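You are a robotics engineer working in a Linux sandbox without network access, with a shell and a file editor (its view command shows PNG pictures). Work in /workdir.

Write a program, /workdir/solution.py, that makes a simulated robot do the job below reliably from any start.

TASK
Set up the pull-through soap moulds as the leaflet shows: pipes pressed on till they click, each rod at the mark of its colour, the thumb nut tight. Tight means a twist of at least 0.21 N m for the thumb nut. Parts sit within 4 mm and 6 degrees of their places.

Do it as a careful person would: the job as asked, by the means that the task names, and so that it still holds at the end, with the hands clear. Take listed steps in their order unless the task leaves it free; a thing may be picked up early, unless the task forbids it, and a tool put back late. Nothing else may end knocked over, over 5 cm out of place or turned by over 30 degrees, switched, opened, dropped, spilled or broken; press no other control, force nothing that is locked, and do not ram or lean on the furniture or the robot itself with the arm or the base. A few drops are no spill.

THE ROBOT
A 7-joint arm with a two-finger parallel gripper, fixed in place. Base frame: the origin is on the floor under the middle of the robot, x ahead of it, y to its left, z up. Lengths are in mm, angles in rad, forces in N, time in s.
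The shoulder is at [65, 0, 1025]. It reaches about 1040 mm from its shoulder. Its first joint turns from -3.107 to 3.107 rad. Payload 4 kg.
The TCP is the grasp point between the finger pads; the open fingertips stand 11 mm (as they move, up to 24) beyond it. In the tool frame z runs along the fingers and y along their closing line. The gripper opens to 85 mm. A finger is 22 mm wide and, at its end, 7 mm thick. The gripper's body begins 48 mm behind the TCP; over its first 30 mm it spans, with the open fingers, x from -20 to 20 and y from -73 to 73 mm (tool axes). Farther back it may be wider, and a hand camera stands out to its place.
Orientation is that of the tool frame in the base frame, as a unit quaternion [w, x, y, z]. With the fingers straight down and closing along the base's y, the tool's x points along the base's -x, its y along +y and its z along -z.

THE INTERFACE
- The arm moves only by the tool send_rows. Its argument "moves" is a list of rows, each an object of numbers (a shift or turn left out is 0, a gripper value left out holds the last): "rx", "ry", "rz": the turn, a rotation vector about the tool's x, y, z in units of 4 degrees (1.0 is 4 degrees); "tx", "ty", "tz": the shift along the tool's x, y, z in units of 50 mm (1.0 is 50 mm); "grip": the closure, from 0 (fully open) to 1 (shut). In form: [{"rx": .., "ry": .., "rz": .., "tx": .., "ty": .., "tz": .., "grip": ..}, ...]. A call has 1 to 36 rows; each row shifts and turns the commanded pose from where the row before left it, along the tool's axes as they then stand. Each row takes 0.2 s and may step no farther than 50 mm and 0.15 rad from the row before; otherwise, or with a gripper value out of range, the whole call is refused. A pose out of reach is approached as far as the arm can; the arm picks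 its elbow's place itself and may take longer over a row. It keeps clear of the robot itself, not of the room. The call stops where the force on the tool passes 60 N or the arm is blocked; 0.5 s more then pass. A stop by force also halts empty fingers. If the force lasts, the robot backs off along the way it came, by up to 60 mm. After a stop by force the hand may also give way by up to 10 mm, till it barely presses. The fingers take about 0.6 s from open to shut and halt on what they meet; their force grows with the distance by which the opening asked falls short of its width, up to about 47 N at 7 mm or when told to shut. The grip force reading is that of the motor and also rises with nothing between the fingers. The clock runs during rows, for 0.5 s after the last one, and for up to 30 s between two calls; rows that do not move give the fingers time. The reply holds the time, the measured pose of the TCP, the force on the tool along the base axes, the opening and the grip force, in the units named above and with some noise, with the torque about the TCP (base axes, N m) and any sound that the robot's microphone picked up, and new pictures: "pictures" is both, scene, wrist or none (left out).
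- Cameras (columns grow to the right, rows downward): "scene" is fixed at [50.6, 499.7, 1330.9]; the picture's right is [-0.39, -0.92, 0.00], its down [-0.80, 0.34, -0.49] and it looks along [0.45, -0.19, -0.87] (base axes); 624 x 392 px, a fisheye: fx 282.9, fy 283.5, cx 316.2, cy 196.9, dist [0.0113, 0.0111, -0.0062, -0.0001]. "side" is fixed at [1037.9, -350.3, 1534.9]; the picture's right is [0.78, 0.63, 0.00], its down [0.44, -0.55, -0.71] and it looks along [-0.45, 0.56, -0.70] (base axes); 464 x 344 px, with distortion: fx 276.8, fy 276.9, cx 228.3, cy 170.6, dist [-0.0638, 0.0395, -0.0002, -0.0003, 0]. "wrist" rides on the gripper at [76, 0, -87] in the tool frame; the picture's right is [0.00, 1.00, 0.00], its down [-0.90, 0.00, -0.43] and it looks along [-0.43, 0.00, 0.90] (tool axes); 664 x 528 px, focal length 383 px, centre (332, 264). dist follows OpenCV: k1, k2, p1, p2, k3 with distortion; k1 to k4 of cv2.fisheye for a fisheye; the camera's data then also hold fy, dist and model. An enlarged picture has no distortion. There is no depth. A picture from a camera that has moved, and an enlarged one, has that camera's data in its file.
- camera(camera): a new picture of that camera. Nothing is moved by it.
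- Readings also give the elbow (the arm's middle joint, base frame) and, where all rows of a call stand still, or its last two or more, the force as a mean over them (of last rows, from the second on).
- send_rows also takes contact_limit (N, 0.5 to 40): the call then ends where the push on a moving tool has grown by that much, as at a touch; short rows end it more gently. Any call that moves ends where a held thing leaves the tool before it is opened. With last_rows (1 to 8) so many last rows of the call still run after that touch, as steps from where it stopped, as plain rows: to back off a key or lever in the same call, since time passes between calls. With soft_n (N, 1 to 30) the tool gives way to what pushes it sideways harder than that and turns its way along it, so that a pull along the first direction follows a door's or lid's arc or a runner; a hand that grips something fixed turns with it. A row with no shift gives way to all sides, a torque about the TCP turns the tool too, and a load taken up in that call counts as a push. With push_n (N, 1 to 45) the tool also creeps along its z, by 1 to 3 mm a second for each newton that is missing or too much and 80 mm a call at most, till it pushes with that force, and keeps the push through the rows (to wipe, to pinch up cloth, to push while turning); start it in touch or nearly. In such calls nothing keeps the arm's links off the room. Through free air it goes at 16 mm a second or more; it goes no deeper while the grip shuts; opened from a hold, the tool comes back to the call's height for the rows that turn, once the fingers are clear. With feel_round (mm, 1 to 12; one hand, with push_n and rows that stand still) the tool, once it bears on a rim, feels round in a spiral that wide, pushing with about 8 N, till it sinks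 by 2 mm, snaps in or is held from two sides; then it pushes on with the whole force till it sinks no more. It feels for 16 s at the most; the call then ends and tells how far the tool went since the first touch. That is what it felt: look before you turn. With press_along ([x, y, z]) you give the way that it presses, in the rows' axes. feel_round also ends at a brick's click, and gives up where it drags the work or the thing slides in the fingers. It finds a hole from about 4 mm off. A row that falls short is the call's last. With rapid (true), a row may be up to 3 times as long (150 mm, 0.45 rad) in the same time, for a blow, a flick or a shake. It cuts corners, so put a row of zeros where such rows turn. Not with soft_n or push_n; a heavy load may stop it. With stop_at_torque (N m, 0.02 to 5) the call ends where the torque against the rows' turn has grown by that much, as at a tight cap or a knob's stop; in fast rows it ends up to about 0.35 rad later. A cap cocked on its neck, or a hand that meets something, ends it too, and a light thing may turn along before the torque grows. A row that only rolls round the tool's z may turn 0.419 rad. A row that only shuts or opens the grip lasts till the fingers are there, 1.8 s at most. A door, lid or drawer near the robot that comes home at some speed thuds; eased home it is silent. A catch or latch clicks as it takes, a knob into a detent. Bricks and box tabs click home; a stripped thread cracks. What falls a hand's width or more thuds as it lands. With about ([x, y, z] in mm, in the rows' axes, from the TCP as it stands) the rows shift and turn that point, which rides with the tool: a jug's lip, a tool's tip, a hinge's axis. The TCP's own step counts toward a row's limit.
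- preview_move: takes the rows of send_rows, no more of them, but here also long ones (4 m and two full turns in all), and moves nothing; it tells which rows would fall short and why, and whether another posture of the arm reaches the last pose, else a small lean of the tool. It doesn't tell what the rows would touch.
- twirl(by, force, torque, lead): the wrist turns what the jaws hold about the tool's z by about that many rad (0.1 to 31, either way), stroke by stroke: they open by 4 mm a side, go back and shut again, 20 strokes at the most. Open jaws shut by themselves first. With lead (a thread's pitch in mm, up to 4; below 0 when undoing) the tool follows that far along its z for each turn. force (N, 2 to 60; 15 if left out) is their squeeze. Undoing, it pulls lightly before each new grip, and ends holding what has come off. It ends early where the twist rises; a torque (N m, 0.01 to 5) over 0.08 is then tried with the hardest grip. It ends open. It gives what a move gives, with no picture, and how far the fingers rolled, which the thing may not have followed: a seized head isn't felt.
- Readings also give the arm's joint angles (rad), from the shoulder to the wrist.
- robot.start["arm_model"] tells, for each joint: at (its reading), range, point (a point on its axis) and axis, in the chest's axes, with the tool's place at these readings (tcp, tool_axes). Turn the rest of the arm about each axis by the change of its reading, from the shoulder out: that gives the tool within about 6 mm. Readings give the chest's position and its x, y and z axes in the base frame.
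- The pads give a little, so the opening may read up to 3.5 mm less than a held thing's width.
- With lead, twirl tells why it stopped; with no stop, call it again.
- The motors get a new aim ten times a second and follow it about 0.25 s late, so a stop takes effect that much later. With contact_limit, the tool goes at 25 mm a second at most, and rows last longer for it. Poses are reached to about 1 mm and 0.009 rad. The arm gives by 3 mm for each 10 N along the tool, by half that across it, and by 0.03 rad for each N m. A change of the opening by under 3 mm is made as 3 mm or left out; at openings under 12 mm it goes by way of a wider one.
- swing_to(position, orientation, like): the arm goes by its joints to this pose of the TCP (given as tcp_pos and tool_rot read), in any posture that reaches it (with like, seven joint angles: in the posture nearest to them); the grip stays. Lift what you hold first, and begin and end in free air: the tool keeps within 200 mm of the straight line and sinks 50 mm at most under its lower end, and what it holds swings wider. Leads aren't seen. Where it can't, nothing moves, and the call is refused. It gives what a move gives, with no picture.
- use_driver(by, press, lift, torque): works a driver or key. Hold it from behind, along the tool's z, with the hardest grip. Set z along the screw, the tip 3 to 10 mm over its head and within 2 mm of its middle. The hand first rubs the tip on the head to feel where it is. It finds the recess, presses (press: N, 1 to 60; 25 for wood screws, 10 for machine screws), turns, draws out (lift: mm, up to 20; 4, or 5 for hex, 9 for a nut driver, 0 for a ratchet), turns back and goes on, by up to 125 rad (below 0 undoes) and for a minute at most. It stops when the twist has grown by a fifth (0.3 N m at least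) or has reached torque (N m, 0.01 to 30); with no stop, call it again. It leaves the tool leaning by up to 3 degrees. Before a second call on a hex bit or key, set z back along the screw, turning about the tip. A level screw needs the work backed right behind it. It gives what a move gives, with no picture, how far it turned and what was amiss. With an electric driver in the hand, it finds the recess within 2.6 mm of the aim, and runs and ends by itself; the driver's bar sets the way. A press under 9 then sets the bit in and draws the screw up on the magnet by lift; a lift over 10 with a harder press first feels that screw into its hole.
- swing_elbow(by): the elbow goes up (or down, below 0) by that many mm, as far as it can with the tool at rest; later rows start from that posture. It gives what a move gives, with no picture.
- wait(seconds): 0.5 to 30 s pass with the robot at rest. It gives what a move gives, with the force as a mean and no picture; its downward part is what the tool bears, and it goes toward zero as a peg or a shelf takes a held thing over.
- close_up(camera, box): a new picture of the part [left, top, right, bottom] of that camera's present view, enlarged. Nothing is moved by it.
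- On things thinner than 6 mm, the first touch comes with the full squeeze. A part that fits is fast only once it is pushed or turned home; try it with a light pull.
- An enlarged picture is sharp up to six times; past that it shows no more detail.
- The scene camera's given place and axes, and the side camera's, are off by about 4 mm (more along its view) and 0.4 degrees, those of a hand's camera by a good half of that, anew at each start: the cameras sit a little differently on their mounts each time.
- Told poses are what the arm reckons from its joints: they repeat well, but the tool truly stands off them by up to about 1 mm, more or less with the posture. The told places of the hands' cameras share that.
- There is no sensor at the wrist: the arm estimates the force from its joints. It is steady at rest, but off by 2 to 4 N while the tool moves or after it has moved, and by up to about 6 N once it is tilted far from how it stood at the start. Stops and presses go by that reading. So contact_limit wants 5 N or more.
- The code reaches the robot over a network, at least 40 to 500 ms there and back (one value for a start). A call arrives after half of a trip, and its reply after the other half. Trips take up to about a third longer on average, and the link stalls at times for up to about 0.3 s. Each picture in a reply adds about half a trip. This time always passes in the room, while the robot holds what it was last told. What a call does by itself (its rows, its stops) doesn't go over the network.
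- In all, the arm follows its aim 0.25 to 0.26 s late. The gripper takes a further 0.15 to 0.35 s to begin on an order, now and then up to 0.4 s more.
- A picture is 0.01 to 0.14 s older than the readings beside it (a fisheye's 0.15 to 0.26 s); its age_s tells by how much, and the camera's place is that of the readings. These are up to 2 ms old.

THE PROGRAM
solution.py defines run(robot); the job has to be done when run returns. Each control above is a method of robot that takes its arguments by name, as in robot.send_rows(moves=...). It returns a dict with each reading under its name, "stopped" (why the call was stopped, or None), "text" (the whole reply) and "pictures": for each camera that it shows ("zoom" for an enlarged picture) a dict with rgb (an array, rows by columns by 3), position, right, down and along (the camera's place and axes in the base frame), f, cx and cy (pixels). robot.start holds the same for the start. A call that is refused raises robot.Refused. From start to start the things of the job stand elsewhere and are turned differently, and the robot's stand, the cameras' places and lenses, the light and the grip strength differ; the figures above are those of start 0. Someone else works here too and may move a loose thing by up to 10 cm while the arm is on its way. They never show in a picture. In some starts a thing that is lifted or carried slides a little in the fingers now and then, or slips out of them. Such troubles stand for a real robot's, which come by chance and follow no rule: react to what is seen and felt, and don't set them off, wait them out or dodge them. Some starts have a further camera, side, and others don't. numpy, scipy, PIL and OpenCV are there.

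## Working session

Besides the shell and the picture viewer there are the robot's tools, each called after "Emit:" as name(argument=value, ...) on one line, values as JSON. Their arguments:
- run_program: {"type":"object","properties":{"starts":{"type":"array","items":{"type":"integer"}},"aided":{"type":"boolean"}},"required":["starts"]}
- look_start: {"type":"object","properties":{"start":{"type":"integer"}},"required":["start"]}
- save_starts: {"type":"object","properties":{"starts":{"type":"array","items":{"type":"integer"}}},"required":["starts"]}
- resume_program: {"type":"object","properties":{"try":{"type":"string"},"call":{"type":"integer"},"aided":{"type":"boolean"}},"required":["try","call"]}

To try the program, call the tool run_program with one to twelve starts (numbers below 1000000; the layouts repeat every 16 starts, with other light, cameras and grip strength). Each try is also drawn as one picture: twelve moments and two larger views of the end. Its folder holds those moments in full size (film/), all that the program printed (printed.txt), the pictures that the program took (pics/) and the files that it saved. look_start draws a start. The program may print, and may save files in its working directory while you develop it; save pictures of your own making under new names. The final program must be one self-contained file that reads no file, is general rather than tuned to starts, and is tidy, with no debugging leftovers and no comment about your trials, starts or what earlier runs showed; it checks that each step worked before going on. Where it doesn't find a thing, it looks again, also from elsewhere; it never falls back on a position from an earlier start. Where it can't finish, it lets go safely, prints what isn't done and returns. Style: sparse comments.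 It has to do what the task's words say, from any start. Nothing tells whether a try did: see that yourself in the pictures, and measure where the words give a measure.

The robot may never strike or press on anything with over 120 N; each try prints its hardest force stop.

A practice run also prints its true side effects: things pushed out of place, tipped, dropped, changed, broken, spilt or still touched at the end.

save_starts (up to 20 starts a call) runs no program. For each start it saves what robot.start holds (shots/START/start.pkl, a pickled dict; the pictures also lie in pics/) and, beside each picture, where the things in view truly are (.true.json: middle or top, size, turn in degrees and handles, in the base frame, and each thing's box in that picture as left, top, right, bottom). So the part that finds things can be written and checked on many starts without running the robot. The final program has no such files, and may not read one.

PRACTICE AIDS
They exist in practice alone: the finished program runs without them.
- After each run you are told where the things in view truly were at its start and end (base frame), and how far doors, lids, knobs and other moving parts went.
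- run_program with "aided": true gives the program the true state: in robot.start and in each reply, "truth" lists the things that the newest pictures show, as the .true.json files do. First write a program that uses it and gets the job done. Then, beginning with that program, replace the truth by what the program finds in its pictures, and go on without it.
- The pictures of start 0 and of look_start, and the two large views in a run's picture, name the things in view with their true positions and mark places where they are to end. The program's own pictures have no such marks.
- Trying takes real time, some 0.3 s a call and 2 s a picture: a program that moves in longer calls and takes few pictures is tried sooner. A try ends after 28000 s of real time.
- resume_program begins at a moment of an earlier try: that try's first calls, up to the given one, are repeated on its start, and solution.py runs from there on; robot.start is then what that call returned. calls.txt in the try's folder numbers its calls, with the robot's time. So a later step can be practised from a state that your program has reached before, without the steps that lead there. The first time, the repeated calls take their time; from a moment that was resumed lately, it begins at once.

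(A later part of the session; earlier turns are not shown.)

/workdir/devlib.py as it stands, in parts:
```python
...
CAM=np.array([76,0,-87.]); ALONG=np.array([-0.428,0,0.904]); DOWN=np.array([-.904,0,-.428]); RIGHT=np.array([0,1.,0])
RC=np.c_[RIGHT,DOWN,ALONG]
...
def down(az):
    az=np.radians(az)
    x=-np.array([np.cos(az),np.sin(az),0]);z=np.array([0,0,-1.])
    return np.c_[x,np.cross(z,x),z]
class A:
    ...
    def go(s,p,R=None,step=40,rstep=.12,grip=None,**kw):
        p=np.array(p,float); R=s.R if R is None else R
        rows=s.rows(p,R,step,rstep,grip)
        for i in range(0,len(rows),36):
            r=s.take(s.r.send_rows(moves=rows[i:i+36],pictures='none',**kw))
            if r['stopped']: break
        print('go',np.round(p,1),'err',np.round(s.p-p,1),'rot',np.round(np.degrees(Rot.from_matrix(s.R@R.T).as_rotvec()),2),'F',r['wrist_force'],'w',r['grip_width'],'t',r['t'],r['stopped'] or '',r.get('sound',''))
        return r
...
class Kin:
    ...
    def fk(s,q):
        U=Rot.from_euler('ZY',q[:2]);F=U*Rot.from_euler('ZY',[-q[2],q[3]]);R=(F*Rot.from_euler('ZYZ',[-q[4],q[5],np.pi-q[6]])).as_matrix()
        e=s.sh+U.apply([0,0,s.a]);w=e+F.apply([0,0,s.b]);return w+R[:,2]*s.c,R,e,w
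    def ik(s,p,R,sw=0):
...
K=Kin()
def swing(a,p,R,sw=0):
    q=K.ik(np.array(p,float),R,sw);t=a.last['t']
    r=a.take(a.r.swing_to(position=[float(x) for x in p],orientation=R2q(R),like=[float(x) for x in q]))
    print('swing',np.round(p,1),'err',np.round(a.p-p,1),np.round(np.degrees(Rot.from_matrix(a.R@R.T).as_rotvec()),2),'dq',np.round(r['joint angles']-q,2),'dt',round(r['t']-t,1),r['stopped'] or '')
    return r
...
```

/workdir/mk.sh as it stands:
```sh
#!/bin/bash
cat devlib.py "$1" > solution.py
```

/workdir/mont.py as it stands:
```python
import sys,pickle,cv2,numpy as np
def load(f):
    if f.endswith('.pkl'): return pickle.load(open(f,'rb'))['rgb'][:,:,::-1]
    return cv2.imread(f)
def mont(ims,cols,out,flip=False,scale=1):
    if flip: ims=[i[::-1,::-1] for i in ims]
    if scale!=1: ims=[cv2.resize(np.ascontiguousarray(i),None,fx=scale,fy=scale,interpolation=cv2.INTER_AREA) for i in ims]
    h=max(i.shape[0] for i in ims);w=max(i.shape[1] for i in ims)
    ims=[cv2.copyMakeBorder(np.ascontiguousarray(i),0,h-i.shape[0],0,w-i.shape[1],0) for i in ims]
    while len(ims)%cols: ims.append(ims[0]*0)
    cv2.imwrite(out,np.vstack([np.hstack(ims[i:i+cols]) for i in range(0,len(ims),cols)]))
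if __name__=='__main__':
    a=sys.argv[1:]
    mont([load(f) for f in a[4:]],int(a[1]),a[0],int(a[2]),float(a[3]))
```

```bash
cd /workdir; d=runs/006_start2; head -n -1 $d/printed.txt | grep -v -E '^(chest|elbow|joint|tool_rot|wrist_torque|grasp_force)' | cut -c1-170; python3 mont.py v/a.png 3 0 .8 $d/sv{0,1,2,3,4}.pkl
```

```text
go [ 363.8  313.3 1130. ] err [-0.5 -0.3  0.4] rot [ 0.11 -0.11 -0.  ] F [-0.2, 0.6, -1.8] w 85.1 t 1.2  
swing [ 245.7  464.2 1130. ] err [-0.4  0.3  0.4] [-0.08 -0.35  0.15] dq [ 0.03 -0.    0.03 -0.   -0.    0.    0.01] dt 7.6 
swing [ 452.9  309.2 1130. ] err [ 0.5 -0.1 -0.5] [0.04 0.04 0.12] dq [-0.01  0.   -0.   -0.   -0.01  0.    0.01] dt 2.6 
swing [ 554.9   71.3 1130. ] err [-0.5 -0.4  0.2] [0.11 0.04 0.24] dq [ 0.02 -0.    0.03  0.   -0.01  0.    0.02] dt 2.6 
swing [ 524.2 -185.7 1130. ] err [-0.1 -0.2  0. ] [0.03 0.15 0.07] dq [ 0.01  0.    0.02 -0.   -0.01  0.01  0.01] dt 2.4 
swing [ 369.2 -392.9 1130. ] err [-0.4 -0.3 -0.3] [-0.15 -0.35  0.12] dq [ 0.01 -0.    0.02  0.01 -0.01 -0.01  0.01] dt 2.7 
swing [330 -20 900] err [-0.5  0.5  0.2] [0. 0. 0.] dq [-0.02 -0.   -0.01  0.    0.    0.    0.  ] dt 3.2 
grip 85 85.1 0.1 [-0.9, 2.0, -0.1] 23.2
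go [330. -20. 775.] err [ 0.3 -0.3 -0.7] rot [ 0.11  0.11 -0.11] F [-1.2, 2.2, -1.7] w 85.1 t 24.7  
go [330. -20. 740.] err [ 0.2 -0.3 11.2] rot [-0.11  0.    0.23] F [-0.1, 0.0, 1.1] w 85.1 t 26.7 stopped in row 7: the force on the tool changed by as much as was asked;
t: 26.7
tcp_pos: [330.2, -20.3, 751.2]
wrist_force: [-0.1, 0.0, 1.1]
grip_width: 85.1
stopped in row 7: the force on the tool changed by as much as was asked; the commanded pose now lies on the row's line, as far along as the tool got
[330.2, -20.2, 751.3] [-0.4, 0.0, 0.5]
[330.3, -19.9, 751.0] [-1.2, 0.8, 12.5]
[330.3, -19.9, 751.0] [-1.3, 0.9, 13.0]
[330.3, -19.9, 751.0] [-1.3, 0.8, 13.0]
[330.6, -20.7, 751.2] [-0.2, 0.2, 0.0]
go [330. -20. 780.] err [-0.1  0.5  0.5] rot [-0.23 -0.23 -0.23] F [0.5, 0.1, -2.7] w 85.1 t 33.2  
grip 56 56.3 0.0 [0.0, -0.1, -2.5] 34.5
go [330. -20. 775.] err [ 0.2  0.6 -0.4] rot [ 0.11  0.34 -0.11] F [-0.7, 0.7, -1.2] w 56.0 t 35.4  
go [330. -20. 740.] err [ 0.4 -0.8 20.1] rot [ 0.    0.34 -0.11] F [0.8, 1.1, 0.7] w 56.3 t 37.0 stopped in row 5: the force on the tool changed by as much as was asked; 
t: 37.0
tcp_pos: [330.4, -20.8, 760.1]
wrist_force: [0.8, 1.1, 0.7]
grip_width: 56.3
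stopped in row 5: the force on the tool changed by as much as was asked; the commanded pose now lies on the row's line, as far along as the tool got
[330.4, -20.8, 760.1] [0.9, 1.2, 0.2]
[330.3, -20.8, 759.8] [-0.4, 1.0, 13.8]
[330.3, -20.8, 759.8] [-0.8, 1.1, 13.8]
[330.3, -20.8, 759.8] [-0.6, 1.0, 13.9]
[330.2, -20.8, 760.1] [0.7, 1.1, 0.4]
go [330. -20. 780.] err [-0.4  0.1  0.1] rot [-0.   -0.11  0.34] F [0.0, -0.4, 0.3] w 56.0 t 43.5  
grip 33 33.3 0.0 [-0.4, -0.6, 0.4] 44.8
go [330. -20. 775.] err [-0.1  0.1 -0.2] rot [ 0.    0.   -0.11] F [-0.6, -0.2, 0.4] w 33.3 t 45.7  
go [330. -20. 740.] err [ 0.4  0.2 23.7] rot [ 0.    0.   -0.11] F [-1.4, 0.1, 0.6] w 33.3 t 47.2 stopped in row 4: the force on the tool changed by as much as was asked;
t: 47.2
tcp_pos: [330.4, -19.8, 763.7]
wrist_force: [-1.4, 0.1, 0.6]
grip_width: 33.3
stopped in row 4: the force on the tool changed by as much as was asked; the commanded pose now lies on the row's line, as far along as the tool got
[330.3, -19.8, 763.7] [-1.3, 0.1, 0.5]
[330.3, -19.8, 763.6] [-2.7, 0.2, 14.6]
[330.3, -19.8, 763.6] [-2.7, 0.3, 14.0]
[330.3, -19.8, 763.6] [-2.8, 0.3, 14.1]
[330.3, -19.8, 763.7] [-1.5, 0.2, 0.3]
go [330. -20. 780.] err [ 0.   0.3 -0.1] rot [-0.   -0.11 -0.11] F [-0.8, 1.1, -0.3] w 33.3 t 53.6  
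grip 12 12.5 0.0 [-0.8, 1.0, -0.3] 54.9
go [330. -20. 775.] err [-0.3  0.   0.6] rot [-0.   -0.11 -0.11] F [-0.8, 1.7, 0.0] w 12.5 t 55.8  
go [330. -20. 740.] err [-0.3 -0.1 24.5] rot [-0.   -0.11 -0.11] F [0.5, 1.4, -0.1] w 12.5 t 57.3 stopped in row 4: the force on the tool changed by as much as was asked;
t: 57.3
tcp_pos: [329.7, -20.1, 764.5]
wrist_force: [0.5, 1.4, -0.1]
grip_width: 12.5
stopped in row 4: the force on the tool changed by as much as was asked; the commanded pose now lies on the row's line, as far along as the tool got
[329.7, -20.1, 764.5] [0.4, 1.4, -0.3]
[329.7, -20.1, 764.5] [-1.0, 1.4, 13.6]
[329.7, -20.1, 764.5] [-1.1, 1.4, 13.5]
[329.7, -20.1, 764.5] [-1.1, 1.3, 13.5]
[329.8, -20.1, 764.5] [0.8, 1.6, -0.5]
go [330. -20. 780.] err [0.  0.3 0.2] rot [-0.23  0.34  0.34] F [0.0, 2.2, -1.9] w 12.5 t 63.9  
['stopped', 'text', 't', 'tcp_pos', 'tool_rot', 'wrist_force', 'wrist_torque', 'grip_width', 'grasp_force', 'joint angles', 'elbow', "joints allow a turn about the tool's
```

View /workdir/v/a.png

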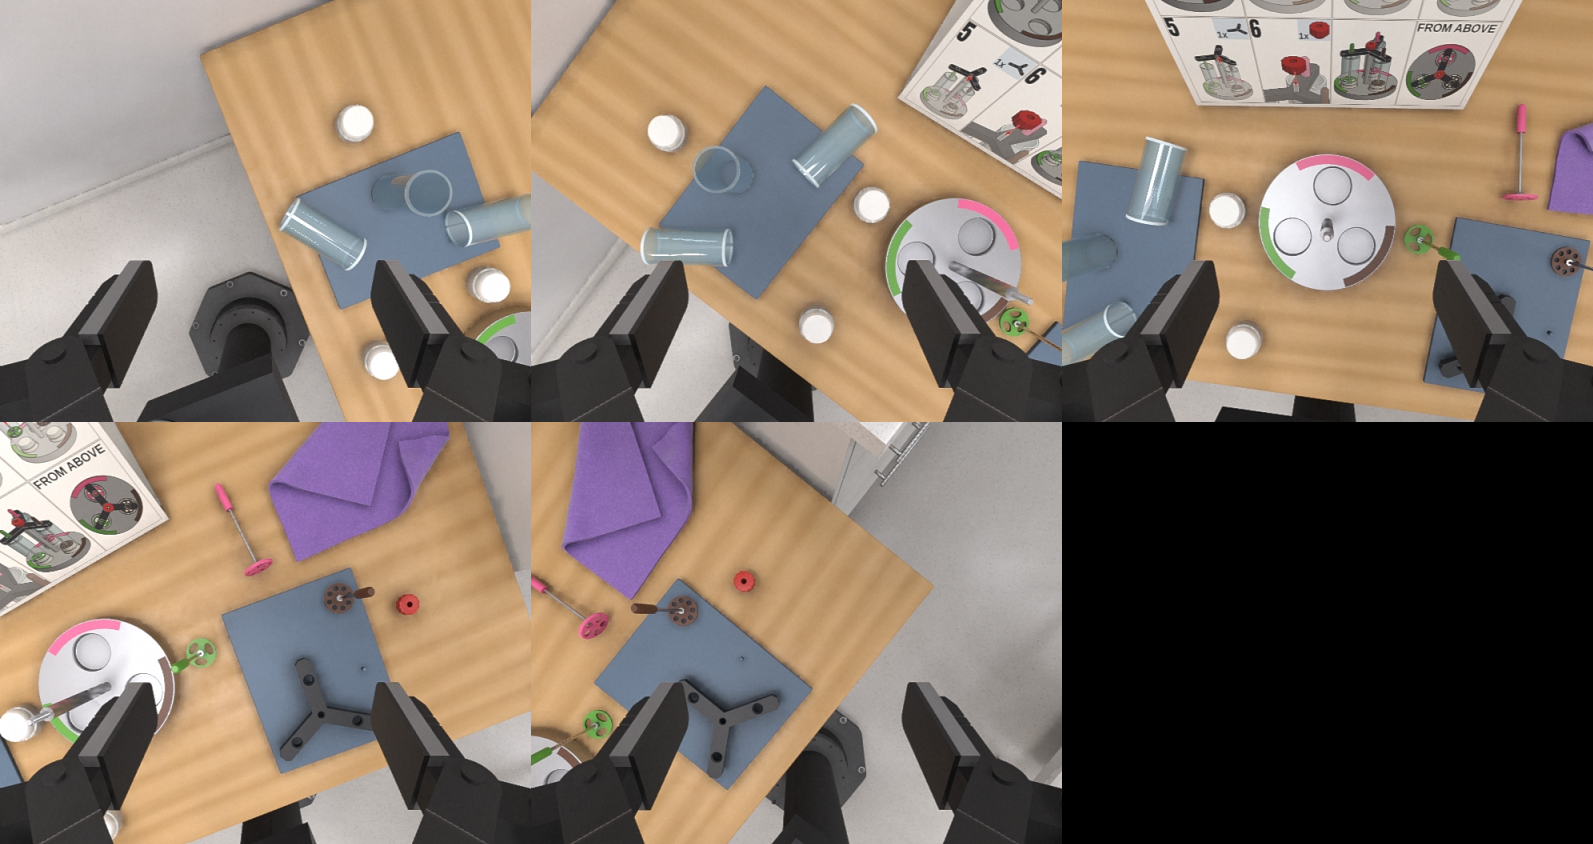

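```bash
cd /workdir; cat > e4.py <<'E'
import builtins
def orient(az,fwd,roll,side=0):
    return (Rot.from_euler('ZYX',[az,-fwd,side],degrees=True)).as_matrix()@down(180+roll)
def run(robot):
    builtins.print=lambda *a,**k:None
    a=A(robot);D=dict(start=robot.start,views=[]);T={}
    def note(r):
        for t in r.get('truth',[]): T[(t['name'],tuple(t['centre']))]=t
    def snap(tag,pt=None,size=None):
        if pt is None: r=robot.camera(camera='wrist');pic=r['pictures']['wrist']
        else:
            Rc=a.R@RC;d=(np.array(pt)-a.p-a.R@CAM)@Rc;u=383*d[0]/d[2]+332;v=383*d[1]/d[2]+264;h=size*383/d[2]/2;w=h*664/528
            r=robot.close_up(camera='wrist',box=[int(max(0,u-w)),int(max(0,v-h)),int(min(664,u+w)),int(min(528,v+h))]);pic=r['pictures']['zoom']
        note(r);D['views'].append(dict(pic,tag=tag,tcp=a.p,R=a.R,pt=pt,w=a.last['grip_width']))
    note(robot.start)
    st=[t for t in robot.start['truth'] if t['name']=='column stand'][0]['centre']
    a.go([a.p[0],a.p[1],1130])
    azi=lambda c:np.degrees(np.arctan2(c[1],c[0]-60))
    az0=azi(st)
    for d in [63,42,21,0,-21,-42,-63]:
        az=np.radians(az0+d)
        swing(a,[60+470*np.cos(az),470*np.sin(az),1150],orient(az0+d,24,0));snap('survey')
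    c=np.array([st[0],st[1],790.])
    for fwd,roll in [(0,-110),(30,-90),(25,0),(50,0),(30,90),(0,110)]:
        R=orient(az0,fwd,roll);p=c-R@ALONG*370-R@CAM
        if K.ik(p,R) is not None: swing(a,p,R);snap('cal',c,290)
    rs=np.random.RandomState(int(a.last['t']*10))
    for t in sorted(T.values(),key=lambda t:-azi(t['centre'])):
        if 'board' in t['name'] or 'stand' in t['name'] or 'leaf' in t['name']: continue
        c=np.array(t['centre'])
        for k in range(50):
            R=orient(azi(c),rs.uniform(0,50),rs.uniform(-100,100));p=c-R@ALONG*(330+k)-R@CAM
            if p[2]>985 and K.ik(p,R) is not None and np.hypot(p[0]-60,p[1])>250:
                try: swing(a,p,R)
                except robot.Refused: continue
                snap(t['name'],c,130 if t['size'][2]<40 and t['size'][0]<60 else 210);break
    D['truth']=list(T.values());pickle.dump(D,open('data.pkl','wb'))
E
./mk.sh e4.py
```

```text
(no output)
```

Emit:
run_program(starts=[16,17,18,19,20,21,22,23], aided=true)

```text
start 16: the program crashed; ended at 2 s after 2 calls; force stops 0; side effects: none; picture: runs/007_start16/film.png
truly, at the start (base frame, mm): column stand middle [515.0, 408.0, 832.0], turned -45.0 degrees; pipe bung middle [315.0, 345.0, 755.0], turned -38.0 degrees; pipe bung middle [386.0, 508.0, 755.0], turned 9.0 degrees; pipe bung middle [79.0, 642.0, 755.0], turned 13.0 degrees; pink pull rod middle [737.0, 154.0, 822.0], turned -50.0 degrees; green pull rod middle [693.0, 341.0, 814.0], turned 148.0 degrees; brown pull rod middle [860.0, -28.0, 755.0], turned -138.0 degrees; three-armed yoke middle [619.0, 74.0, 764.0], turned -50.0 degrees; clear pipe middle [212.0, 477.0, 776.0], turned 83.0 degrees; clear pipe middle [192.0, 580.0,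 808.0], turned -45.0 degrees; clear pipe middle [292.0, 644.0, 776.0], turned -169.0 degrees; thumb nut middle [693.0, 19.0, 758.0], turned -50.0 degrees; pipe board middle [227.0, 545.0, 744.0], turned -45.0 degrees; pull rod board middle [660.0, 89.0, 749.0], turned -50.0 degrees
truly, at the end (base frame, mm): column stand middle [515.0, 408.0, 832.0], turned -45.0 degrees; pipe bung middle [315.0, 345.0, 755.0], turned -38.0 degrees; pipe bung middle [386.0, 508.0, 755.0], turned 9.0 degrees; pipe bung middle [79.0, 642.0, 755.0], turned 13.0 degrees; pink pull rod middle [737.0, 154.0, 822.0], turned -50.0 degrees; green pull rod middle [693.0, 341.0, 814.0], turned 148.0 degrees; brown pull rod middle [860.0, -28.0, 755.0], turned -138.0 degrees; three-armed yoke middle [619.0, 74.0, 764.0], turned -50.0 degrees; clear pipe middle [212.0, 477.0, 776.0], turned 83.0 degrees; clear pipe middle [192.0, 580.0, 808.0], turned -45.0 degrees; clear pipe middle [292.0, 644.0, 776.0], turned -169.0 degrees; thumb nut middle [693.0, 19.0, 758.0], turned -50.0 degrees

start 17: the program crashed; ended at 36 s after 22 calls; force stops 0; side effects: none; picture: runs/007_start17/film.png
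truly, at the start (base frame, mm): column stand middle [490.0, 79.0, 832.0], turned -98.0 degrees; pipe bung middle [442.0, 557.0, 755.0], turned -86.0 degrees; pipe bung middle [322.0, 195.0, 755.0], turned 173.0 degrees; pipe bung middle [398.0, 288.0, 763.0], turned 79.0 degrees; pink pull rod middle [481.0, -228.0, 822.0], turned 36.0 degrees; green pull rod middle [443.0, 0.0, 770.0], turned -31.0 degrees; brown pull rod middle [520.0, -296.0, 822.0], turned -89.0 degrees; three-armed yoke middle [355.0, -218.0, 764.0], turned -79.0 degrees; clear pipe middle [313.0, 494.0, 772.0], turned 159.0 degrees; clear pipe middle [396.0, 425.0, 808.0], turned -90.0 degrees; clear pipe middle [597.0, 483.0, 768.0], turned -154.0 degrees; thumb nut middle [333.0, -362.0, 753.0], turned -80.0 degrees; pipe board middle [396.0, 375.0, 744.0], turned -90.0 degrees
truly, at the end (base frame, mm): column stand middle [490.0, 79.0, 832.0], turned -98.0 degrees; pipe bung middle [442.0, 557.0, 755.0], turned -86.0 degrees; pipe bung middle [322.0, 195.0, 755.0], turned 173.0 degrees; pipe bung middle [398.0, 288.0, 763.0], turned 79.0 degrees; pink pull rod middle [481.0, -228.0, 822.0], turned 36.0 degrees; green pull rod middle [443.0, 0.0, 770.0], turned -31.0 degrees; brown pull rod middle [520.0, -296.0, 822.0], turned -89.0 degrees; three-armed yoke middle [355.0, -218.0, 764.0], turned -79.0 degrees; clear pipe middle [313.0, 494.0, 772.0], turned 159.0 degrees; clear pipe middle [396.0, 425.0, 808.0], turned -90.0 degrees; clear pipe middle [597.0, 483.0, 768.0], turned -154.0 degrees; thumb nut middle [333.0, -362.0, 753.0], turned -80.0 degrees; pull-through mould leaflet middle [759.0, 41.0, 873.0], turned -87.0 degrees; pull rod board middle [398.0, -226.0, 749.0],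 turned -79.0 degrees; pipe board middle [396.0, 375.0, 744.0], turned -90.0 degrees

start 18: the program crashed; ended at 33 s after 22 calls; force stops 0; side effects: none; picture: runs/007_start18/film.png
truly, at the start (base frame, mm): column stand middle [546.0, 70.0, 832.0], turned -90.0 degrees; pipe bung middle [542.0, 228.0, 755.0], turned 28.0 degrees; pipe bung middle [432.0, 547.0, 755.0], turned -146.0 degrees; pipe bung middle [337.0, 175.0, 755.0], turned 57.0 degrees; pink pull rod middle [700.0, -212.0, 755.0], turned -47.0 degrees; green pull rod middle [539.0, -82.0, 814.0], turned -83.0 degrees; brown pull rod middle [539.0, -319.0, 822.0], turned -92.0 degrees; three-armed yoke middle [401.0, -225.0, 764.0], turned -92.0 degrees; clear pipe middle [319.0, 409.0, 776.0], turned -40.0 degrees; clear pipe middle [446.0, 425.0, 808.0], turned -90.0 degrees; clear pipe middle [572.0, 331.0, 776.0], turned 132.0 degrees; thumb nut middle [490.0, -415.0, 750.0], turned 175.0 degrees; pull rod board middle [441.0, -241.0, 749.0], turned -92.0 degrees
truly, at the end (base frame, mm): column stand middle [546.0, 70.0, 832.0], turned -90.0 degrees; pipe bung middle [542.0, 228.0, 755.0], turned 28.0 degrees; pipe bung middle [432.0, 547.0, 755.0], turned -146.0 degrees; pipe bung middle [337.0, 175.0, 755.0], turned 57.0 degrees; pink pull rod middle [700.0, -212.0, 755.0], turned -47.0 degrees; green pull rod middle [539.0, -82.0, 814.0], turned -83.0 degrees; brown pull rod middle [539.0, -319.0, 822.0], turned -92.0 degrees; three-armed yoke middle [401.0, -225.0, 764.0], turned -92.0 degrees; clear pipe middle [319.0, 409.0, 776.0], turned -40.0 degrees; clear pipe middle [446.0, 425.0, 808.0], turned -90.0 degrees; clear pipe middle [572.0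, 331.0, 776.0], turned 132.0 degrees; thumb nut middle [490.0, -415.0, 750.0], turned 175.0 degrees; pull-through mould leaflet middle [822.0, 104.0, 873.0], turned -83.0 degrees; pull rod board middle [441.0, -241.0, 749.0], turned -92.0 degrees; pipe board middle [446.0, 375.0, 744.0], turned -90.0 degrees

start 19: the program crashed; ended at 2 s after 2 calls; force stops 0; side effects: none; picture: runs/007_start19/film.png
truly, at the start (base frame, mm): column stand middle [407.0, 455.0, 832.0], turned -68.0 degrees; pipe bung middle [201.0, 394.0, 755.0], turned -126.0 degrees; pipe bung middle [292.0, 650.0, 760.0], turned 20.0 degrees; pipe bung middle [198.0, 835.0, 755.0], turned -103.0 degrees; pink pull rod middle [687.0, 251.0, 822.0], turned 175.0 degrees; green pull rod middle [613.0, 301.0, 822.0], turned -124.0 degrees; brown pull rod middle [711.0, 159.0, 822.0], turned -74.0 degrees; three-armed yoke middle [561.0, 146.0, 764.0], turned -49.0 degrees; clear pipe middle [50.0, 486.0, 776.0], turned 50.0 degrees; clear pipe middle [97.0, 635.0, 808.0], turned -49.0 degrees; clear pipe middle [166.0, 696.0, 808.0], turned -49.0 degrees; thumb nut middle [636.0, 92.0, 758.0], turned -49.0 degrees; pull rod board middle [602.0, 162.0, 749.0], turned -49.0 degrees; pull-through mould leaflet middle [646.0, 629.0, 873.0], turned -49.0 degrees
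truly, at the end (base frame, mm): column stand middle [407.0, 455.0, 832.0], turned -68.0 degrees; pipe bung middle [201.0, 394.0, 755.0], turned -126.0 degrees; pipe bung middle [292.0, 650.0, 760.0], turned 20.0 degrees; pipe bung middle [198.0, 835.0, 755.0], turned -103.0 degrees; pink pull rod middle [687.0, 251.0, 822.0], turned 175.0 degrees; green pull rod middle [613.0, 301.0, 822.0], turned -124.0 degrees; brown pull rod middle [711.0, 159.0, 822.0], turned -74.0 degrees; three-armed yoke middle [561.0, 146.0, 764.0], turned -49.0 degrees; clear pipe middle [50.0, 486.0, 776.0], turned 50.0 degrees; clear pipe middle [97.0, 635.0, 808.0], turned -49.0 degrees; clear pipe middle [166.0, 696.0, 808.0], turned -49.0 degrees; thumb nut middle [636.0, 92.0, 758.0], turned -49.0 degrees; pull rod board middle [602.0, 162.0, 749.0], turned -49.0 degrees

start 20: the program crashed; ended at 40 s after 22 calls; force stops 0; side effects: none; picture: runs/007_start20/film.png
truly, at the start (base frame, mm): column stand middle [496.0, -33.0, 832.0], turned -86.0 degrees; pipe bung middle [277.0, -27.0, 755.0], turned 24.0 degrees; pipe bung middle [350.0, 159.0, 755.0], turned -123.0 degrees; pipe bung middle [504.0, 138.0, 755.0], turned 66.0 degrees; pink pull rod middle [496.0, -354.0, 822.0], turned -85.0 degrees; green pull rod middle [485.0, -128.0, 769.0], turned 5.0 degrees; brown pull rod middle [515.0, -441.0, 822.0], turned -123.0 degrees; three-armed yoke middle [355.0, -351.0, 764.0], turned -85.0 degrees; clear pipe middle [282.0, 345.0, 776.0], turned 88.0 degrees; clear pipe middle [410.0, 338.0, 808.0], turned -97.0 degrees; clear pipe middle [511.0, 312.0, 776.0], turned 103.0 degrees; thumb nut middle [421.0, -508.0, 750.0], turned 116.0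 degrees; pull-through mould leaflet middle [754.0, -57.0, 873.0], turned -94.0 degrees; pipe board middle [404.0, 288.0, 744.0], turned -97.0 degrees; pull rod board middle [397.0, -363.0, 749.0], turned -85.0 degrees
truly, at the end (base frame, mm): column stand middle [496.0, -33.0, 832.0], turned -86.0 degrees; pipe bung middle [277.0, -27.0, 755.0], turned 24.0 degrees; pipe bung middle [350.0, 159.0, 755.0], turned -123.0 degrees; pipe bung middle [504.0, 138.0, 755.0], turned 66.0 degrees; pink pull rod middle [496.0, -354.0, 822.0], turned -85.0 degrees; green pull rod middle [485.0, -128.0, 769.0], turned 5.0 degrees; brown pull rod middle [515.0, -441.0, 822.0], turned -123.0 degrees; three-armed yoke middle [355.0, -351.0, 764.0], turned -85.0 degrees; clear pipe middle [282.0, 345.0, 776.0], turned 88.0 degrees; clear pipe middle [410.0, 338.0, 808.0], turned -97.0 degrees; clear pipe middle [511.0, 312.0, 776.0], turned 103.0 degrees; thumb nut middle [421.0, -508.0, 750.0], turned 116.0 degrees; pull-through mould leaflet middle [754.0, -57.0, 873.0], turned -94.0 degrees; pipe board middle [404.0, 288.0, 744.0], turned -97.0 degrees

start 21: the program crashed; ended at 1 s after 2 calls; force stops 0; side effects: none; picture: runs/007_start21/film.png
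truly, at the start (base frame, mm): column stand middle [435.0, 446.0, 832.0], turned -47.0 degrees; pipe bung middle [364.0, 278.0, 755.0], turned 76.0 degrees; pipe bung middle [71.0, 595.0, 763.0], turned -45.0 degrees; pipe bung middle [13.0, 519.0, 755.0], turned -70.0 degrees; pink pull rod middle [678.0, 187.0, 822.0], turned 116.0 degrees; green pull rod middle [540.0, 395.0, 770.0], turned 44.0 degrees; brown pull rod middle [834.0, 74.0, 755.0], turned -134.0 degrees; three-armed yoke middle [561.0, 135.0, 764.0], turned -49.0 degrees; clear pipe middle [193.0, 450.0, 768.0], turned -27.0 degrees; clear pipe middle [121.0, 651.0, 808.0], turned -45.0 degrees; clear pipe middle [186.0, 716.0, 808.0], turned -45.0 degrees; thumb nut middle [669.0, 72.0, 758.0], turned 153.0 degrees; pipe board middle [156.0, 616.0, 744.0], turned -45.0 degrees
truly, at the end (base frame, mm): column stand middle [435.0, 446.0, 832.0], turned -47.0 degrees; pipe bung middle [364.0, 278.0, 755.0], turned 76.0 degrees; pipe bung middle [71.0, 595.0, 763.0], turned -45.0 degrees; pipe bung middle [13.0, 519.0, 755.0], turned -70.0 degrees; pink pull rod middle [678.0, 187.0, 822.0], turned 116.0 degrees; green pull rod middle [540.0, 395.0, 770.0], turned 44.0 degrees; brown pull rod middle [834.0, 74.0, 755.0], turned -134.0 degrees; three-armed yoke middle [561.0, 135.0, 764.0], turned -49.0 degrees; clear pipe middle [193.0, 450.0, 768.0], turned -27.0 degrees; clear pipe middle [121.0, 651.0, 808.0], turned -45.0 degrees; clear pipe middle [186.0, 716.0, 808.0], turned -45.0 degrees; thumb nut middle [669.0, 72.0, 758.0], turned 153.0 degrees

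start 22: the program crashed; ended at 1 s after 2 calls; force stops 0; side effects: none; picture: runs/007_start22/film.png
truly, at the start (base frame, mm): column stand middle [393.0, 472.0, 832.0], turned 133.0 degrees; pipe bung middle [-50.0, 751.0, 755.0], turned 54.0 degrees; pipe bung middle [322.0, 305.0, 755.0], turned -40.0 degrees; pipe bung middle [353.0, 668.0, 755.0], turned 142.0 degrees; pink pull rod middle [638.0, 293.0, 822.0], turned -180.0 degrees; green pull rod middle [510.0, 367.0, 814.0], turned 135.0 degrees; brown pull rod middle [703.0, 253.0, 822.0], turned -124.0 degrees; three-armed yoke middle [513.0, 202.0, 764.0], turned -45.0 degrees; clear pipe middle [60.0, 569.0, 776.0], turned 99.0 degrees; clear pipe middle [86.0, 687.0, 808.0], turned -45.0 degrees; clear pipe middle [163.0, 842.0, 768.0], turned -125.0 degrees; thumb nut middle [658.0, 145.0, 750.0], turned -154.0 degrees; pull rod board middle [552.0, 220.0, 749.0], turned -45.0 degrees
truly, at the end (base frame, mm): column stand middle [393.0, 472.0, 832.0], turned 133.0 degrees; pipe bung middle [-50.0, 751.0, 755.0], turned 54.0 degrees; pipe bung middle [322.0, 305.0, 755.0], turned -40.0 degrees; pipe bung middle [353.0, 668.0, 755.0], turned 142.0 degrees; pink pull rod middle [638.0, 293.0, 822.0], turned -180.0 degrees; green pull rod middle [510.0, 367.0, 814.0], turned 135.0 degrees; brown pull rod middle [703.0, 253.0, 822.0], turned -124.0 degrees; three-armed yoke middle [513.0, 202.0, 764.0], turned -45.0 degrees; clear pipe middle [60.0, 569.0, 776.0], turned 99.0 degrees; clear pipe middle [86.0, 687.0, 808.0], turned -45.0 degrees; clear pipe middle [163.0, 842.0, 768.0], turned -125.0 degrees; thumb nut middle [658.0, 145.0, 750.0], turned -154.0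 degrees; pull rod board middle [552.0, 220.0, 749.0], turned -45.0 degrees

start 23: the program crashed; ended at 34 s after 22 calls; force stops 0; side effects: none; picture: runs/007_start23/film.png
truly, at the start (base frame, mm): column stand middle [548.0, 0.0, 832.0], turned -149.0 degrees; pipe bung middle [350.0, 122.0, 755.0], turned -21.0 degrees; pipe bung middle [568.0, 471.0, 755.0], turned -108.0 degrees; pipe bung middle [430.0, 472.0, 755.0], turned -33.0 degrees; pink pull rod middle [574.0, -352.0, 822.0], turned 27.0 degrees; green pull rod middle [575.0, -235.0, 822.0], turned -82.0 degrees; brown pull rod middle [587.0, -539.0, 755.0], turned -137.0 degrees; three-armed yoke middle [443.0, -314.0, 764.0], turned -82.0 degrees; clear pipe middle [452.0, 214.0, 776.0], turned -156.0 degrees; clear pipe middle [496.0, 325.0, 808.0], turned -90.0 degrees; clear pipe middle [627.0, 371.0, 776.0], turned -105.0 degrees; thumb nut middle [383.0, -444.0, 758.0], turned -3.0 degrees; pull rod board middle [486.0, -323.0, 749.0], turned -82.0 degrees; pull-through mould leaflet middle [863.0, -20.0, 873.0], turned -105.0 degrees
truly, at the end (base frame, mm): column stand middle [548.0, 0.0, 832.0], turned -149.0 degrees; pipe bung middle [350.0, 122.0, 755.0], turned -21.0 degrees; pipe bung middle [568.0, 471.0, 755.0], turned -108.0 degrees; pipe bung middle [430.0, 472.0, 755.0], turned -33.0 degrees; pink pull rod middle [574.0, -352.0, 822.0], turned 27.0 degrees; green pull rod middle [575.0, -235.0, 822.0], turned -82.0 degrees; brown pull rod middle [587.0, -539.0, 755.0], turned -137.0 degrees; three-armed yoke middle [443.0, -314.0, 764.0], turned -82.0 degrees; clear pipe middle [452.0, 214.0, 776.0], turned -156.0 degrees; clear pipe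 middle [496.0, 325.0, 808.0], turned -90.0 degrees; clear pipe middle [627.0, 371.0, 776.0], turned -105.0 degrees; thumb nut middle [383.0, -444.0, 758.0], turned -3.0 degrees; pull-through mould leaflet middle [863.0, -20.0, 873.0], turned -105.0 degrees; pipe board middle [496.0, 275.0, 744.0], turned -90.0 degrees; pull rod board middle [486.0, -323.0, 749.0], turned -82.0 degrees
```

Emit:
run_program(starts=[24,25,26,27,28,29,30,31], aided=true)

```text
start 24: the program crashed; ended at 33 s after 22 calls; force stops 0; side effects: none; picture: runs/008_start24/film.png
truly, at the start (base frame, mm): column stand middle [530.0, -106.0, 832.0], turned -7.0 degrees; pipe bung middle [441.0, 157.0, 763.0], turned 36.0 degrees; pipe bung middle [529.0, 385.0, 755.0], turned -50.0 degrees; pipe bung middle [310.0, -11.0, 755.0], turned -146.0 degrees; pink pull rod middle [579.0, -394.0, 822.0], turned -114.0 degrees; green pull rod middle [549.0, -305.0, 822.0], turned -91.0 degrees; brown pull rod middle [538.0, -471.0, 822.0], turned -79.0 degrees; three-armed yoke middle [407.0, -363.0, 764.0], turned -91.0 degrees; clear pipe middle [374.0, 357.0, 774.0], turned 28.0 degrees; clear pipe middle [437.0, 287.0, 808.0], turned -94.0 degrees; clear pipe middle [559.0, 172.0, 776.0], turned 37.0 degrees; thumb nut middle [398.0, -508.0, 753.0], turned -173.0 degrees; pipe board middle [434.0, 237.0, 744.0], turned -94.0 degrees
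truly, at the end (base frame, mm): column stand middle [530.0, -106.0, 832.0], turned -7.0 degrees; pipe bung middle [441.0, 157.0, 763.0], turned 36.0 degrees; pipe bung middle [529.0, 385.0, 755.0], turned -50.0 degrees; pipe bung middle [310.0, -11.0, 755.0], turned -146.0 degrees; pink pull rod middle [579.0, -394.0, 822.0], turned -114.0 degrees; green pull rod middle [549.0, -305.0, 822.0], turned -91.0 degrees; brown pull rod middle [538.0, -471.0, 822.0], turned -79.0 degrees; three-armed yoke middle [407.0, -363.0, 764.0], turned -91.0 degrees; clear pipe middle [374.0, 357.0, 774.0], turned 28.0 degrees; clear pipe middle [437.0, 287.0, 808.0], turned -94.0 degrees; clear pipe middle [559.0, 172.0, 776.0], turned 37.0 degrees; thumb nut middle [398.0, -508.0, 753.0], turned -173.0 degrees; pull-through mould leaflet middle [764.0, -124.0, 873.0], turned -91.0 degrees; pull rod board middle [448.0, -378.0, 749.0], turned -91.0 degrees

start 25: the program crashed; ended at 38 s after 22 calls; force stops 0; side effects: none; picture: runs/008_start25/film.png
truly, at the start (base frame, mm): column stand middle [525.0, 17.0, 832.0], turned 111.0 degrees; pipe bung middle [320.0, 78.0, 755.0], turned 142.0 degrees; pipe bung middle [314.0, -37.0, 755.0], turned 147.0 degrees; pipe bung middle [598.0, 450.0, 755.0], turned 29.0 degrees; pink pull rod middle [677.0, -331.0, 814.0], turned -80.0 degrees; green pull rod middle [545.0, -106.0, 770.0], turned -7.0 degrees; brown pull rod middle [543.0, -538.0, 755.0], turned 143.0 degrees; three-armed yoke middle [396.0, -310.0, 764.0], turned -90.0 degrees; clear pipe middle [277.0, 357.0, 768.0], turned 80.0 degrees; clear pipe middle [408.0, 326.0, 776.0], turned -154.0 degrees; clear pipe middle [545.0,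 234.0, 776.0], turned 178.0 degrees; thumb nut middle [417.0, -400.0, 758.0], turned -90.0 degrees; pipe board middle [446.0, 275.0, 744.0], turned -90.0 degrees
truly, at the end (base frame, mm): column stand middle [525.0, 17.0, 832.0], turned 111.0 degrees; pipe bung middle [320.0, 78.0, 755.0], turned 142.0 degrees; pipe bung middle [314.0, -37.0, 755.0], turned 147.0 degrees; pipe bung middle [598.0, 450.0, 755.0], turned 29.0 degrees; pink pull rod middle [677.0, -331.0, 814.0], turned -80.0 degrees; green pull rod middle [545.0, -106.0, 770.0], turned -7.0 degrees; brown pull rod middle [543.0, -538.0, 755.0], turned 143.0 degrees; three-armed yoke middle [396.0, -310.0, 764.0], turned -90.0 degrees; clear pipe middle [277.0, 357.0, 768.0], turned 80.0 degrees; clear pipe middle [408.0, 326.0, 776.0], turned -154.0 degrees; clear pipe middle [545.0, 234.0, 776.0], turned 178.0 degrees; thumb nut middle [417.0, -400.0, 758.0], turned -90.0 degrees; pull-through mould leaflet middle [815.0, -57.0, 873.0], turned -83.0 degrees; pipe board middle [446.0, 275.0, 744.0], turned -90.0 degrees

start 26: the program crashed; ended at 1 s after 2 calls; force stops 0; side effects: none; picture: runs/008_start26/film.png
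truly, at the start (base frame, mm): column stand middle [445.0, 360.0, 832.0], turned -140.0 degrees; pipe bung middle [306.0, 210.0, 755.0], turned 38.0 degrees; pipe bung middle [-29.0, 587.0, 755.0], turned 150.0 degrees; pipe bung middle [15.0, 666.0, 755.0], turned -30.0 degrees; pink pull rod middle [769.0, 285.0, 814.0], turned 34.0 degrees; green pull rod middle [585.0, 240.0, 822.0], turned 170.0 degrees; brown pull rod middle [742.0, 118.0, 822.0], turned -130.0 degrees; three-armed yoke middle [552.0, 83.0, 764.0], turned -43.0 degrees; clear pipe middle [180.0, 389.0, 773.0], turned 16.0 degrees; clear pipe middle [121.0, 581.0, 808.0], turned -45.0 degrees; clear pipe middle [202.0, 570.0, 775.0], turned -140.0 degrees; thumb nut middle [690.0, 5.0, 750.0], turned 65.0 degrees; pipe board middle [156.0, 545.0, 744.0], turned -45.0 degrees
truly, at the end (base frame, mm): column stand middle [445.0, 360.0, 832.0], turned -140.0 degrees; pipe bung middle [306.0, 210.0, 755.0], turned 38.0 degrees; pipe bung middle [-29.0, 587.0, 755.0], turned 150.0 degrees; pipe bung middle [15.0, 666.0, 755.0], turned -30.0 degrees; pink pull rod middle [769.0, 285.0, 814.0], turned 34.0 degrees; green pull rod middle [585.0, 240.0, 822.0], turned 170.0 degrees; brown pull rod middle [742.0, 118.0, 822.0], turned -130.0 degrees; three-armed yoke middle [552.0, 83.0, 764.0], turned -43.0 degrees; clear pipe middle [180.0, 389.0, 773.0], turned 16.0 degrees; clear pipe middle [121.0, 581.0, 808.0], turned -45.0 degrees; clear pipe middle [202.0, 570.0, 775.0], turned -140.0 degrees; thumb nut middle [690.0, 5.0, 750.0], turned 65.0 degrees; pipe board middle [156.0, 545.0, 744.0], turned -45.0 degrees

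start 27: the program crashed; ended at 2 s after 2 calls; force stops 0; side effects: none; picture: runs/008_start27/film.png
truly, at the start (base frame, mm): column stand middle [410.0, 371.0, 832.0], turned 34.0 degrees; pipe bung middle [321.0, 215.0, 755.0], turned 134.0 degrees; pipe bung middle [177.0, 331.0, 755.0], turned -96.0 degrees; pipe bung middle [192.0, 611.0, 763.0], turned 115.0 degrees; pink pull rod middle [753.0, 359.0, 814.0], turned 4.0 degrees; green pull rod middle [480.0, 313.0, 770.0], turned -128.0 degrees; brown pull rod middle [797.0, 17.0, 755.0], turned -143.0 degrees; three-armed yoke middle [531.0, 94.0, 764.0], turned -46.0 degrees; clear pipe middle [100.0, 459.0, 776.0], turned -57.0 degrees; clear pipe middle [111.0, 571.0, 808.0], turned -47.0 degrees; clear pipe middle [131.0, 684.0, 773.0], turned 39.0 degrees; thumb nut middle [642.0, -50.0, 750.0], turned 158.0 degrees; pull rod board middle [570.0, 111.0, 749.0], turned -46.0 degrees
truly, at the end (base frame, mm): column stand middle [410.0, 371.0, 832.0], turned 34.0 degrees; pipe bung middle [321.0, 215.0, 755.0], turned 134.0 degrees; pipe bung middle [177.0, 331.0, 755.0], turned -96.0 degrees; pipe bung middle [192.0, 611.0, 763.0], turned 115.0 degrees; pink pull rod middle [753.0, 359.0, 814.0], turned 4.0 degrees; green pull rod middle [480.0, 313.0, 770.0], turned -128.0 degrees; brown pull rod middle [797.0, 17.0, 755.0], turned -143.0 degrees; three-armed yoke middle [531.0, 94.0, 764.0], turned -46.0 degrees; clear pipe middle [100.0, 459.0, 776.0], turned -57.0 degrees; clear pipe middle [111.0, 571.0, 808.0], turned -47.0 degrees; clear pipe middle [131.0, 684.0, 773.0], turned 39.0 degrees; thumb nut middle [642.0, -50.0, 750.0], turned 158.0 degrees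; pull rod board middle [570.0, 111.0, 749.0], turned -46.0 degrees

start 28: the program crashed; ended at 1 s after 2 calls; force stops 0; side effects: none; picture: runs/008_start28/film.png
truly, at the start (base frame, mm): column stand middle [505.0, 320.0, 832.0], turned -153.0 degrees; pipe bung middle [374.0, 139.0, 755.0], turned -94.0 degrees; pipe bung middle [263.0, 286.0, 755.0], turned -155.0 degrees; pipe bung middle [430.0, 543.0, 755.0], turned 91.0 degrees; pink pull rod middle [712.0, 132.0, 822.0], turned -42.0 degrees; green pull rod middle [639.0, 172.0, 822.0], turned -174.0 degrees; brown pull rod middle [796.0, 93.0, 822.0], turned 143.0 degrees; three-armed yoke middle [607.0, 38.0, 764.0], turned -42.0 degrees; clear pipe middle [28.0, 556.0, 768.0], turned -36.0 degrees; clear pipe middle [192.0, 510.0, 808.0], turned -45.0 degrees; clear pipe middle [291.0, 573.0, 776.0], turned -68.0 degrees; thumb nut middle [768.0, -26.0, 750.0], turned 138.0 degrees; pull rod board middle [645.0, 58.0, 749.0], turned -42.0 degrees
truly, at the end (base frame, mm): column stand middle [505.0, 320.0, 832.0], turned -153.0 degrees; pipe bung middle [374.0, 139.0, 755.0], turned -94.0 degrees; pipe bung middle [263.0, 286.0, 755.0], turned -155.0 degrees; pipe bung middle [430.0, 543.0, 755.0], turned 91.0 degrees; pink pull rod middle [712.0, 132.0, 822.0], turned -42.0 degrees; green pull rod middle [639.0, 172.0, 822.0], turned -174.0 degrees; brown pull rod middle [796.0, 93.0, 822.0], turned 143.0 degrees; three-armed yoke middle [607.0, 38.0, 764.0], turned -42.0 degrees; clear pipe middle [28.0, 556.0, 768.0], turned -36.0 degrees; clear pipe middle [192.0, 510.0, 808.0], turned -45.0 degrees; clear pipe middle [291.0, 573.0, 776.0], turned -68.0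 degrees; thumb nut middle [768.0, -26.0, 750.0], turned 138.0 degrees

start 29: the program crashed; ended at 39 s after 22 calls; force stops 0; side effects: none; picture: runs/008_start29/film.png
truly, at the start (base frame, mm): column stand middle [454.0, 16.0, 832.0], turned -167.0 degrees; pipe bung middle [371.0, 197.0, 759.0], turned 92.0 degrees; pipe bung middle [279.0, 486.0, 755.0], turned -108.0 degrees; pipe bung middle [273.0, 156.0, 755.0], turned -69.0 degrees; pink pull rod middle [476.0, -329.0, 822.0], turned 140.0 degrees; green pull rod middle [531.0, -152.0, 814.0], turned -93.0 degrees; brown pull rod middle [443.0, -446.0, 822.0], turned -4.0 degrees; three-armed yoke middle [346.0, -306.0, 764.0], turned -101.0 degrees; clear pipe middle [326.0, 280.0, 776.0], turned -169.0 degrees; clear pipe middle [396.0, 375.0, 808.0], turned -90.0 degrees; clear pipe middle [650.0, 355.0, 768.0], turned -150.0 degrees; thumb nut middle [350.0, -398.0, 758.0], turned -101.0 degrees; pipe board middle [396.0, 325.0, 744.0], turned -90.0 degrees
truly, at the end (base frame, mm): column stand middle [454.0, 16.0, 832.0], turned -167.0 degrees; pipe bung middle [371.0, 197.0, 759.0], turned 92.0 degrees; pipe bung middle [279.0, 486.0, 755.0], turned -108.0 degrees; pipe bung middle [273.0, 156.0, 755.0], turned -69.0 degrees; pink pull rod middle [476.0, -329.0, 822.0], turned 140.0 degrees; green pull rod middle [531.0, -152.0, 814.0], turned -93.0 degrees; brown pull rod middle [443.0, -446.0, 822.0], turned -4.0 degrees; three-armed yoke middle [346.0, -306.0, 764.0], turned -101.0 degrees; clear pipe middle [326.0, 280.0, 776.0], turned -169.0 degrees; clear pipe middle [396.0, 375.0, 808.0], turned -90.0 degrees; clear pipe middle [650.0, 355.0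, 768.0], turned -150.0 degrees; thumb nut middle [350.0, -398.0, 758.0], turned -101.0 degrees; pull-through mould leaflet middle [762.0, 52.0, 873.0], turned -88.0 degrees; pipe board middle [396.0, 325.0, 744.0], turned -90.0 degrees

start 30: the program crashed; ended at 30 s after 18 calls; force stops 0; side effects: none; picture: runs/008_start30/film.png
truly, at the start (base frame, mm): column stand middle [470.0, -96.0, 832.0], turned 10.0 degrees; pipe bung middle [243.0, 65.0, 759.0], turned 98.0 degrees; pipe bung middle [251.0, -41.0, 755.0], turned -97.0 degrees; pipe bung middle [499.0, 182.0, 763.0], turned 173.0 degrees; pink pull rod middle [491.0, -433.0, 822.0], turned -94.0 degrees; green pull rod middle [475.0, -328.0, 822.0], turned -173.0 degrees; brown pull rod middle [466.0, -654.0, 755.0], turned -173.0 degrees; three-armed yoke middle [351.0, -408.0, 764.0], turned -94.0 degrees; clear pipe middle [311.0, 258.0, 775.0], turned 125.0 degrees; clear pipe middle [403.0, 228.0, 808.0], turned -93.0 degrees; clear pipe middle [498.0, 265.0, 776.0], turned -135.0 degrees; thumb nut middle [303.0, -526.0, 758.0], turned 145.0 degrees; pull rod board middle [391.0, -426.0, 749.0], turned -94.0 degrees
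truly, at the end (base frame, mm): column stand middle [470.0, -96.0, 832.0], turned 10.0 degrees; pipe bung middle [243.0, 65.0, 759.0], turned 98.0 degrees; pipe bung middle [251.0, -41.0, 755.0], turned -97.0 degrees; pipe bung middle [499.0, 182.0, 763.0], turned 173.0 degrees; pink pull rod middle [491.0, -433.0, 822.0], turned -94.0 degrees; green pull rod middle [475.0, -328.0, 822.0], turned -173.0 degrees; brown pull rod middle [466.0, -654.0, 755.0], turned -173.0 degrees; three-armed yoke middle [351.0, -408.0, 764.0], turned -94.0 degrees; clear pipe middle [311.0, 258.0, 775.0], turned 125.0 degrees; clear pipe middle [403.0, 228.0, 808.0], turned -93.0 degrees; clear pipe middle [498.0, 265.0, 776.0], turned -135.0 degrees; thumb nut middle [303.0, -526.0, 758.0], turned 145.0 degrees; pull rod board middle [391.0, -426.0, 749.0], turned -94.0 degrees; pull-through mould leaflet middle [767.0, -120.0, 873.0], turned -78.0 degrees

start 31: the program crashed; ended at 37 s after 22 calls; force stops 0; side effects: none; picture: runs/008_start31/film.png
truly, at the start (base frame, mm): column stand middle [523.0, -93.0, 832.0], turned -114.0 degrees; pipe bung middle [301.0, -86.0, 755.0], turned -111.0 degrees; pipe bung middle [515.0, 104.0, 760.0], turned -45.0 degrees; pipe bung middle [330.0, 147.0, 761.0], turned -18.0 degrees; pink pull rod middle [642.0, -381.0, 814.0], turned 6.0 degrees; green pull rod middle [540.0, -297.0, 822.0], turned -145.0 degrees; brown pull rod middle [560.0, -472.0, 822.0], turned 137.0 degrees; three-armed yoke middle [406.0, -362.0, 764.0], turned -92.0 degrees; clear pipe middle [364.0, 263.0, 776.0], turned 3.0 degrees; clear pipe middle [447.0, 287.0, 808.0], turned -102.0 degrees; clear pipe middle [551.0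, 275.0, 776.0], turned -33.0 degrees; thumb nut middle [360.0, -518.0, 750.0], turned 88.0 degrees; pull rod board middle [446.0, -378.0, 749.0], turned -92.0 degrees; pull-through mould leaflet middle [817.0, -120.0, 873.0], turned -80.0 degrees
truly, at the end (base frame, mm): column stand middle [523.0, -93.0, 832.0], turned -114.0 degrees; pipe bung middle [301.0, -86.0, 755.0], turned -111.0 degrees; pipe bung middle [515.0, 104.0, 760.0], turned -45.0 degrees; pipe bung middle [330.0, 147.0, 761.0], turned -18.0 degrees; pink pull rod middle [642.0, -381.0, 814.0], turned 6.0 degrees; green pull rod middle [540.0, -297.0, 822.0], turned -145.0 degrees; brown pull rod middle [560.0, -472.0, 822.0], turned 137.0 degrees; three-armed yoke middle [406.0, -362.0, 764.0], turned -92.0 degrees; clear pipe middle [364.0, 263.0, 776.0], turned 3.0 degrees; clear pipe middle [447.0, 287.0, 808.0], turned -102.0 degrees; clear pipe middle [551.0, 275.0, 776.0], turned -33.0 degrees; thumb nut middle [360.0, -518.0, 750.0], turned 88.0 degrees; pull-through mould leaflet middle [817.0, -120.0, 873.0], turned -80.0 degrees; pull rod board middle [446.0, -378.0, 749.0], turned -92.0 degrees; pipe board middle [437.0, 238.0, 744.0], turned -102.0 degrees
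```

```bash
cd /workdir; ls runs/*/data.pkl; df -h . | tail -1
```

```text
/dev/vda        252G  1.7G   80G   2% /ls: cannot access 'runs/*/data.pkl': No such file or directory
```

```bash
cd /workdir; for s in 007_start16 007_start17 008_start30; do tail -n 8 runs/$s/printed.txt | grep -v -E '^\s+[~^]|robot_link|return self|raise Ref'; tail -n 2 runs/$s/calls.txt; done
```

```text
1 1.4 s send_rows
20 35.6 s swing_to
21 35.8 s close_up
16 29.4 s swing_to
17 29.7 s close_up
```

```bash
cd /workdir; python3 - <<'E'
s=open('e4.py').read()
s=s.replace("    builtins.print=lambda *a,**k:None\n","")
s=s.replace("def run(robot):","""_swing=swing
def swing(a,p,R):
    q0=np.array(a.last['joint angles']);q=K.ik(np.array(p,float),R)
    try: return _swing(a,p,R)
    except a.r.Refused as e:
        P=np.array([K.fk(q0+(q-q0)*t)[0] for t in np.linspace(0,1,21)]);L=np.linspace(P[0],P[-1],21)
        print('REFUSED',e,q0.round(2),q.round(2),'dev',np.linalg.norm(P-L,axis=1).max().round(),'sink',(min(P[0,2],P[-1,2])-P[:,2].min()).round())
        for t in (.25,.5,.75,1):
            pp,RR,_,_=K.fk(q0+(q-q0)*t);_swing(a,pp,RR,like=q0+(q-q0)*t)
def run(robot):""")
open('e4.py','w').write(s)
s=open('devlib.py').read()
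s=s.replace("def swing(a,p,R,sw=0):\n    q=K.ik(np.array(p,float),R,sw);","def swing(a,p,R,sw=0,like=None):\n    q=K.ik(np.array(p,float),R,sw) if like is None else like;")
open('devlib.py','w').write(s)
E
echo "print('.'*10)" >/dev/null; ./mk.sh e4.py
```

```text
(no output)
```

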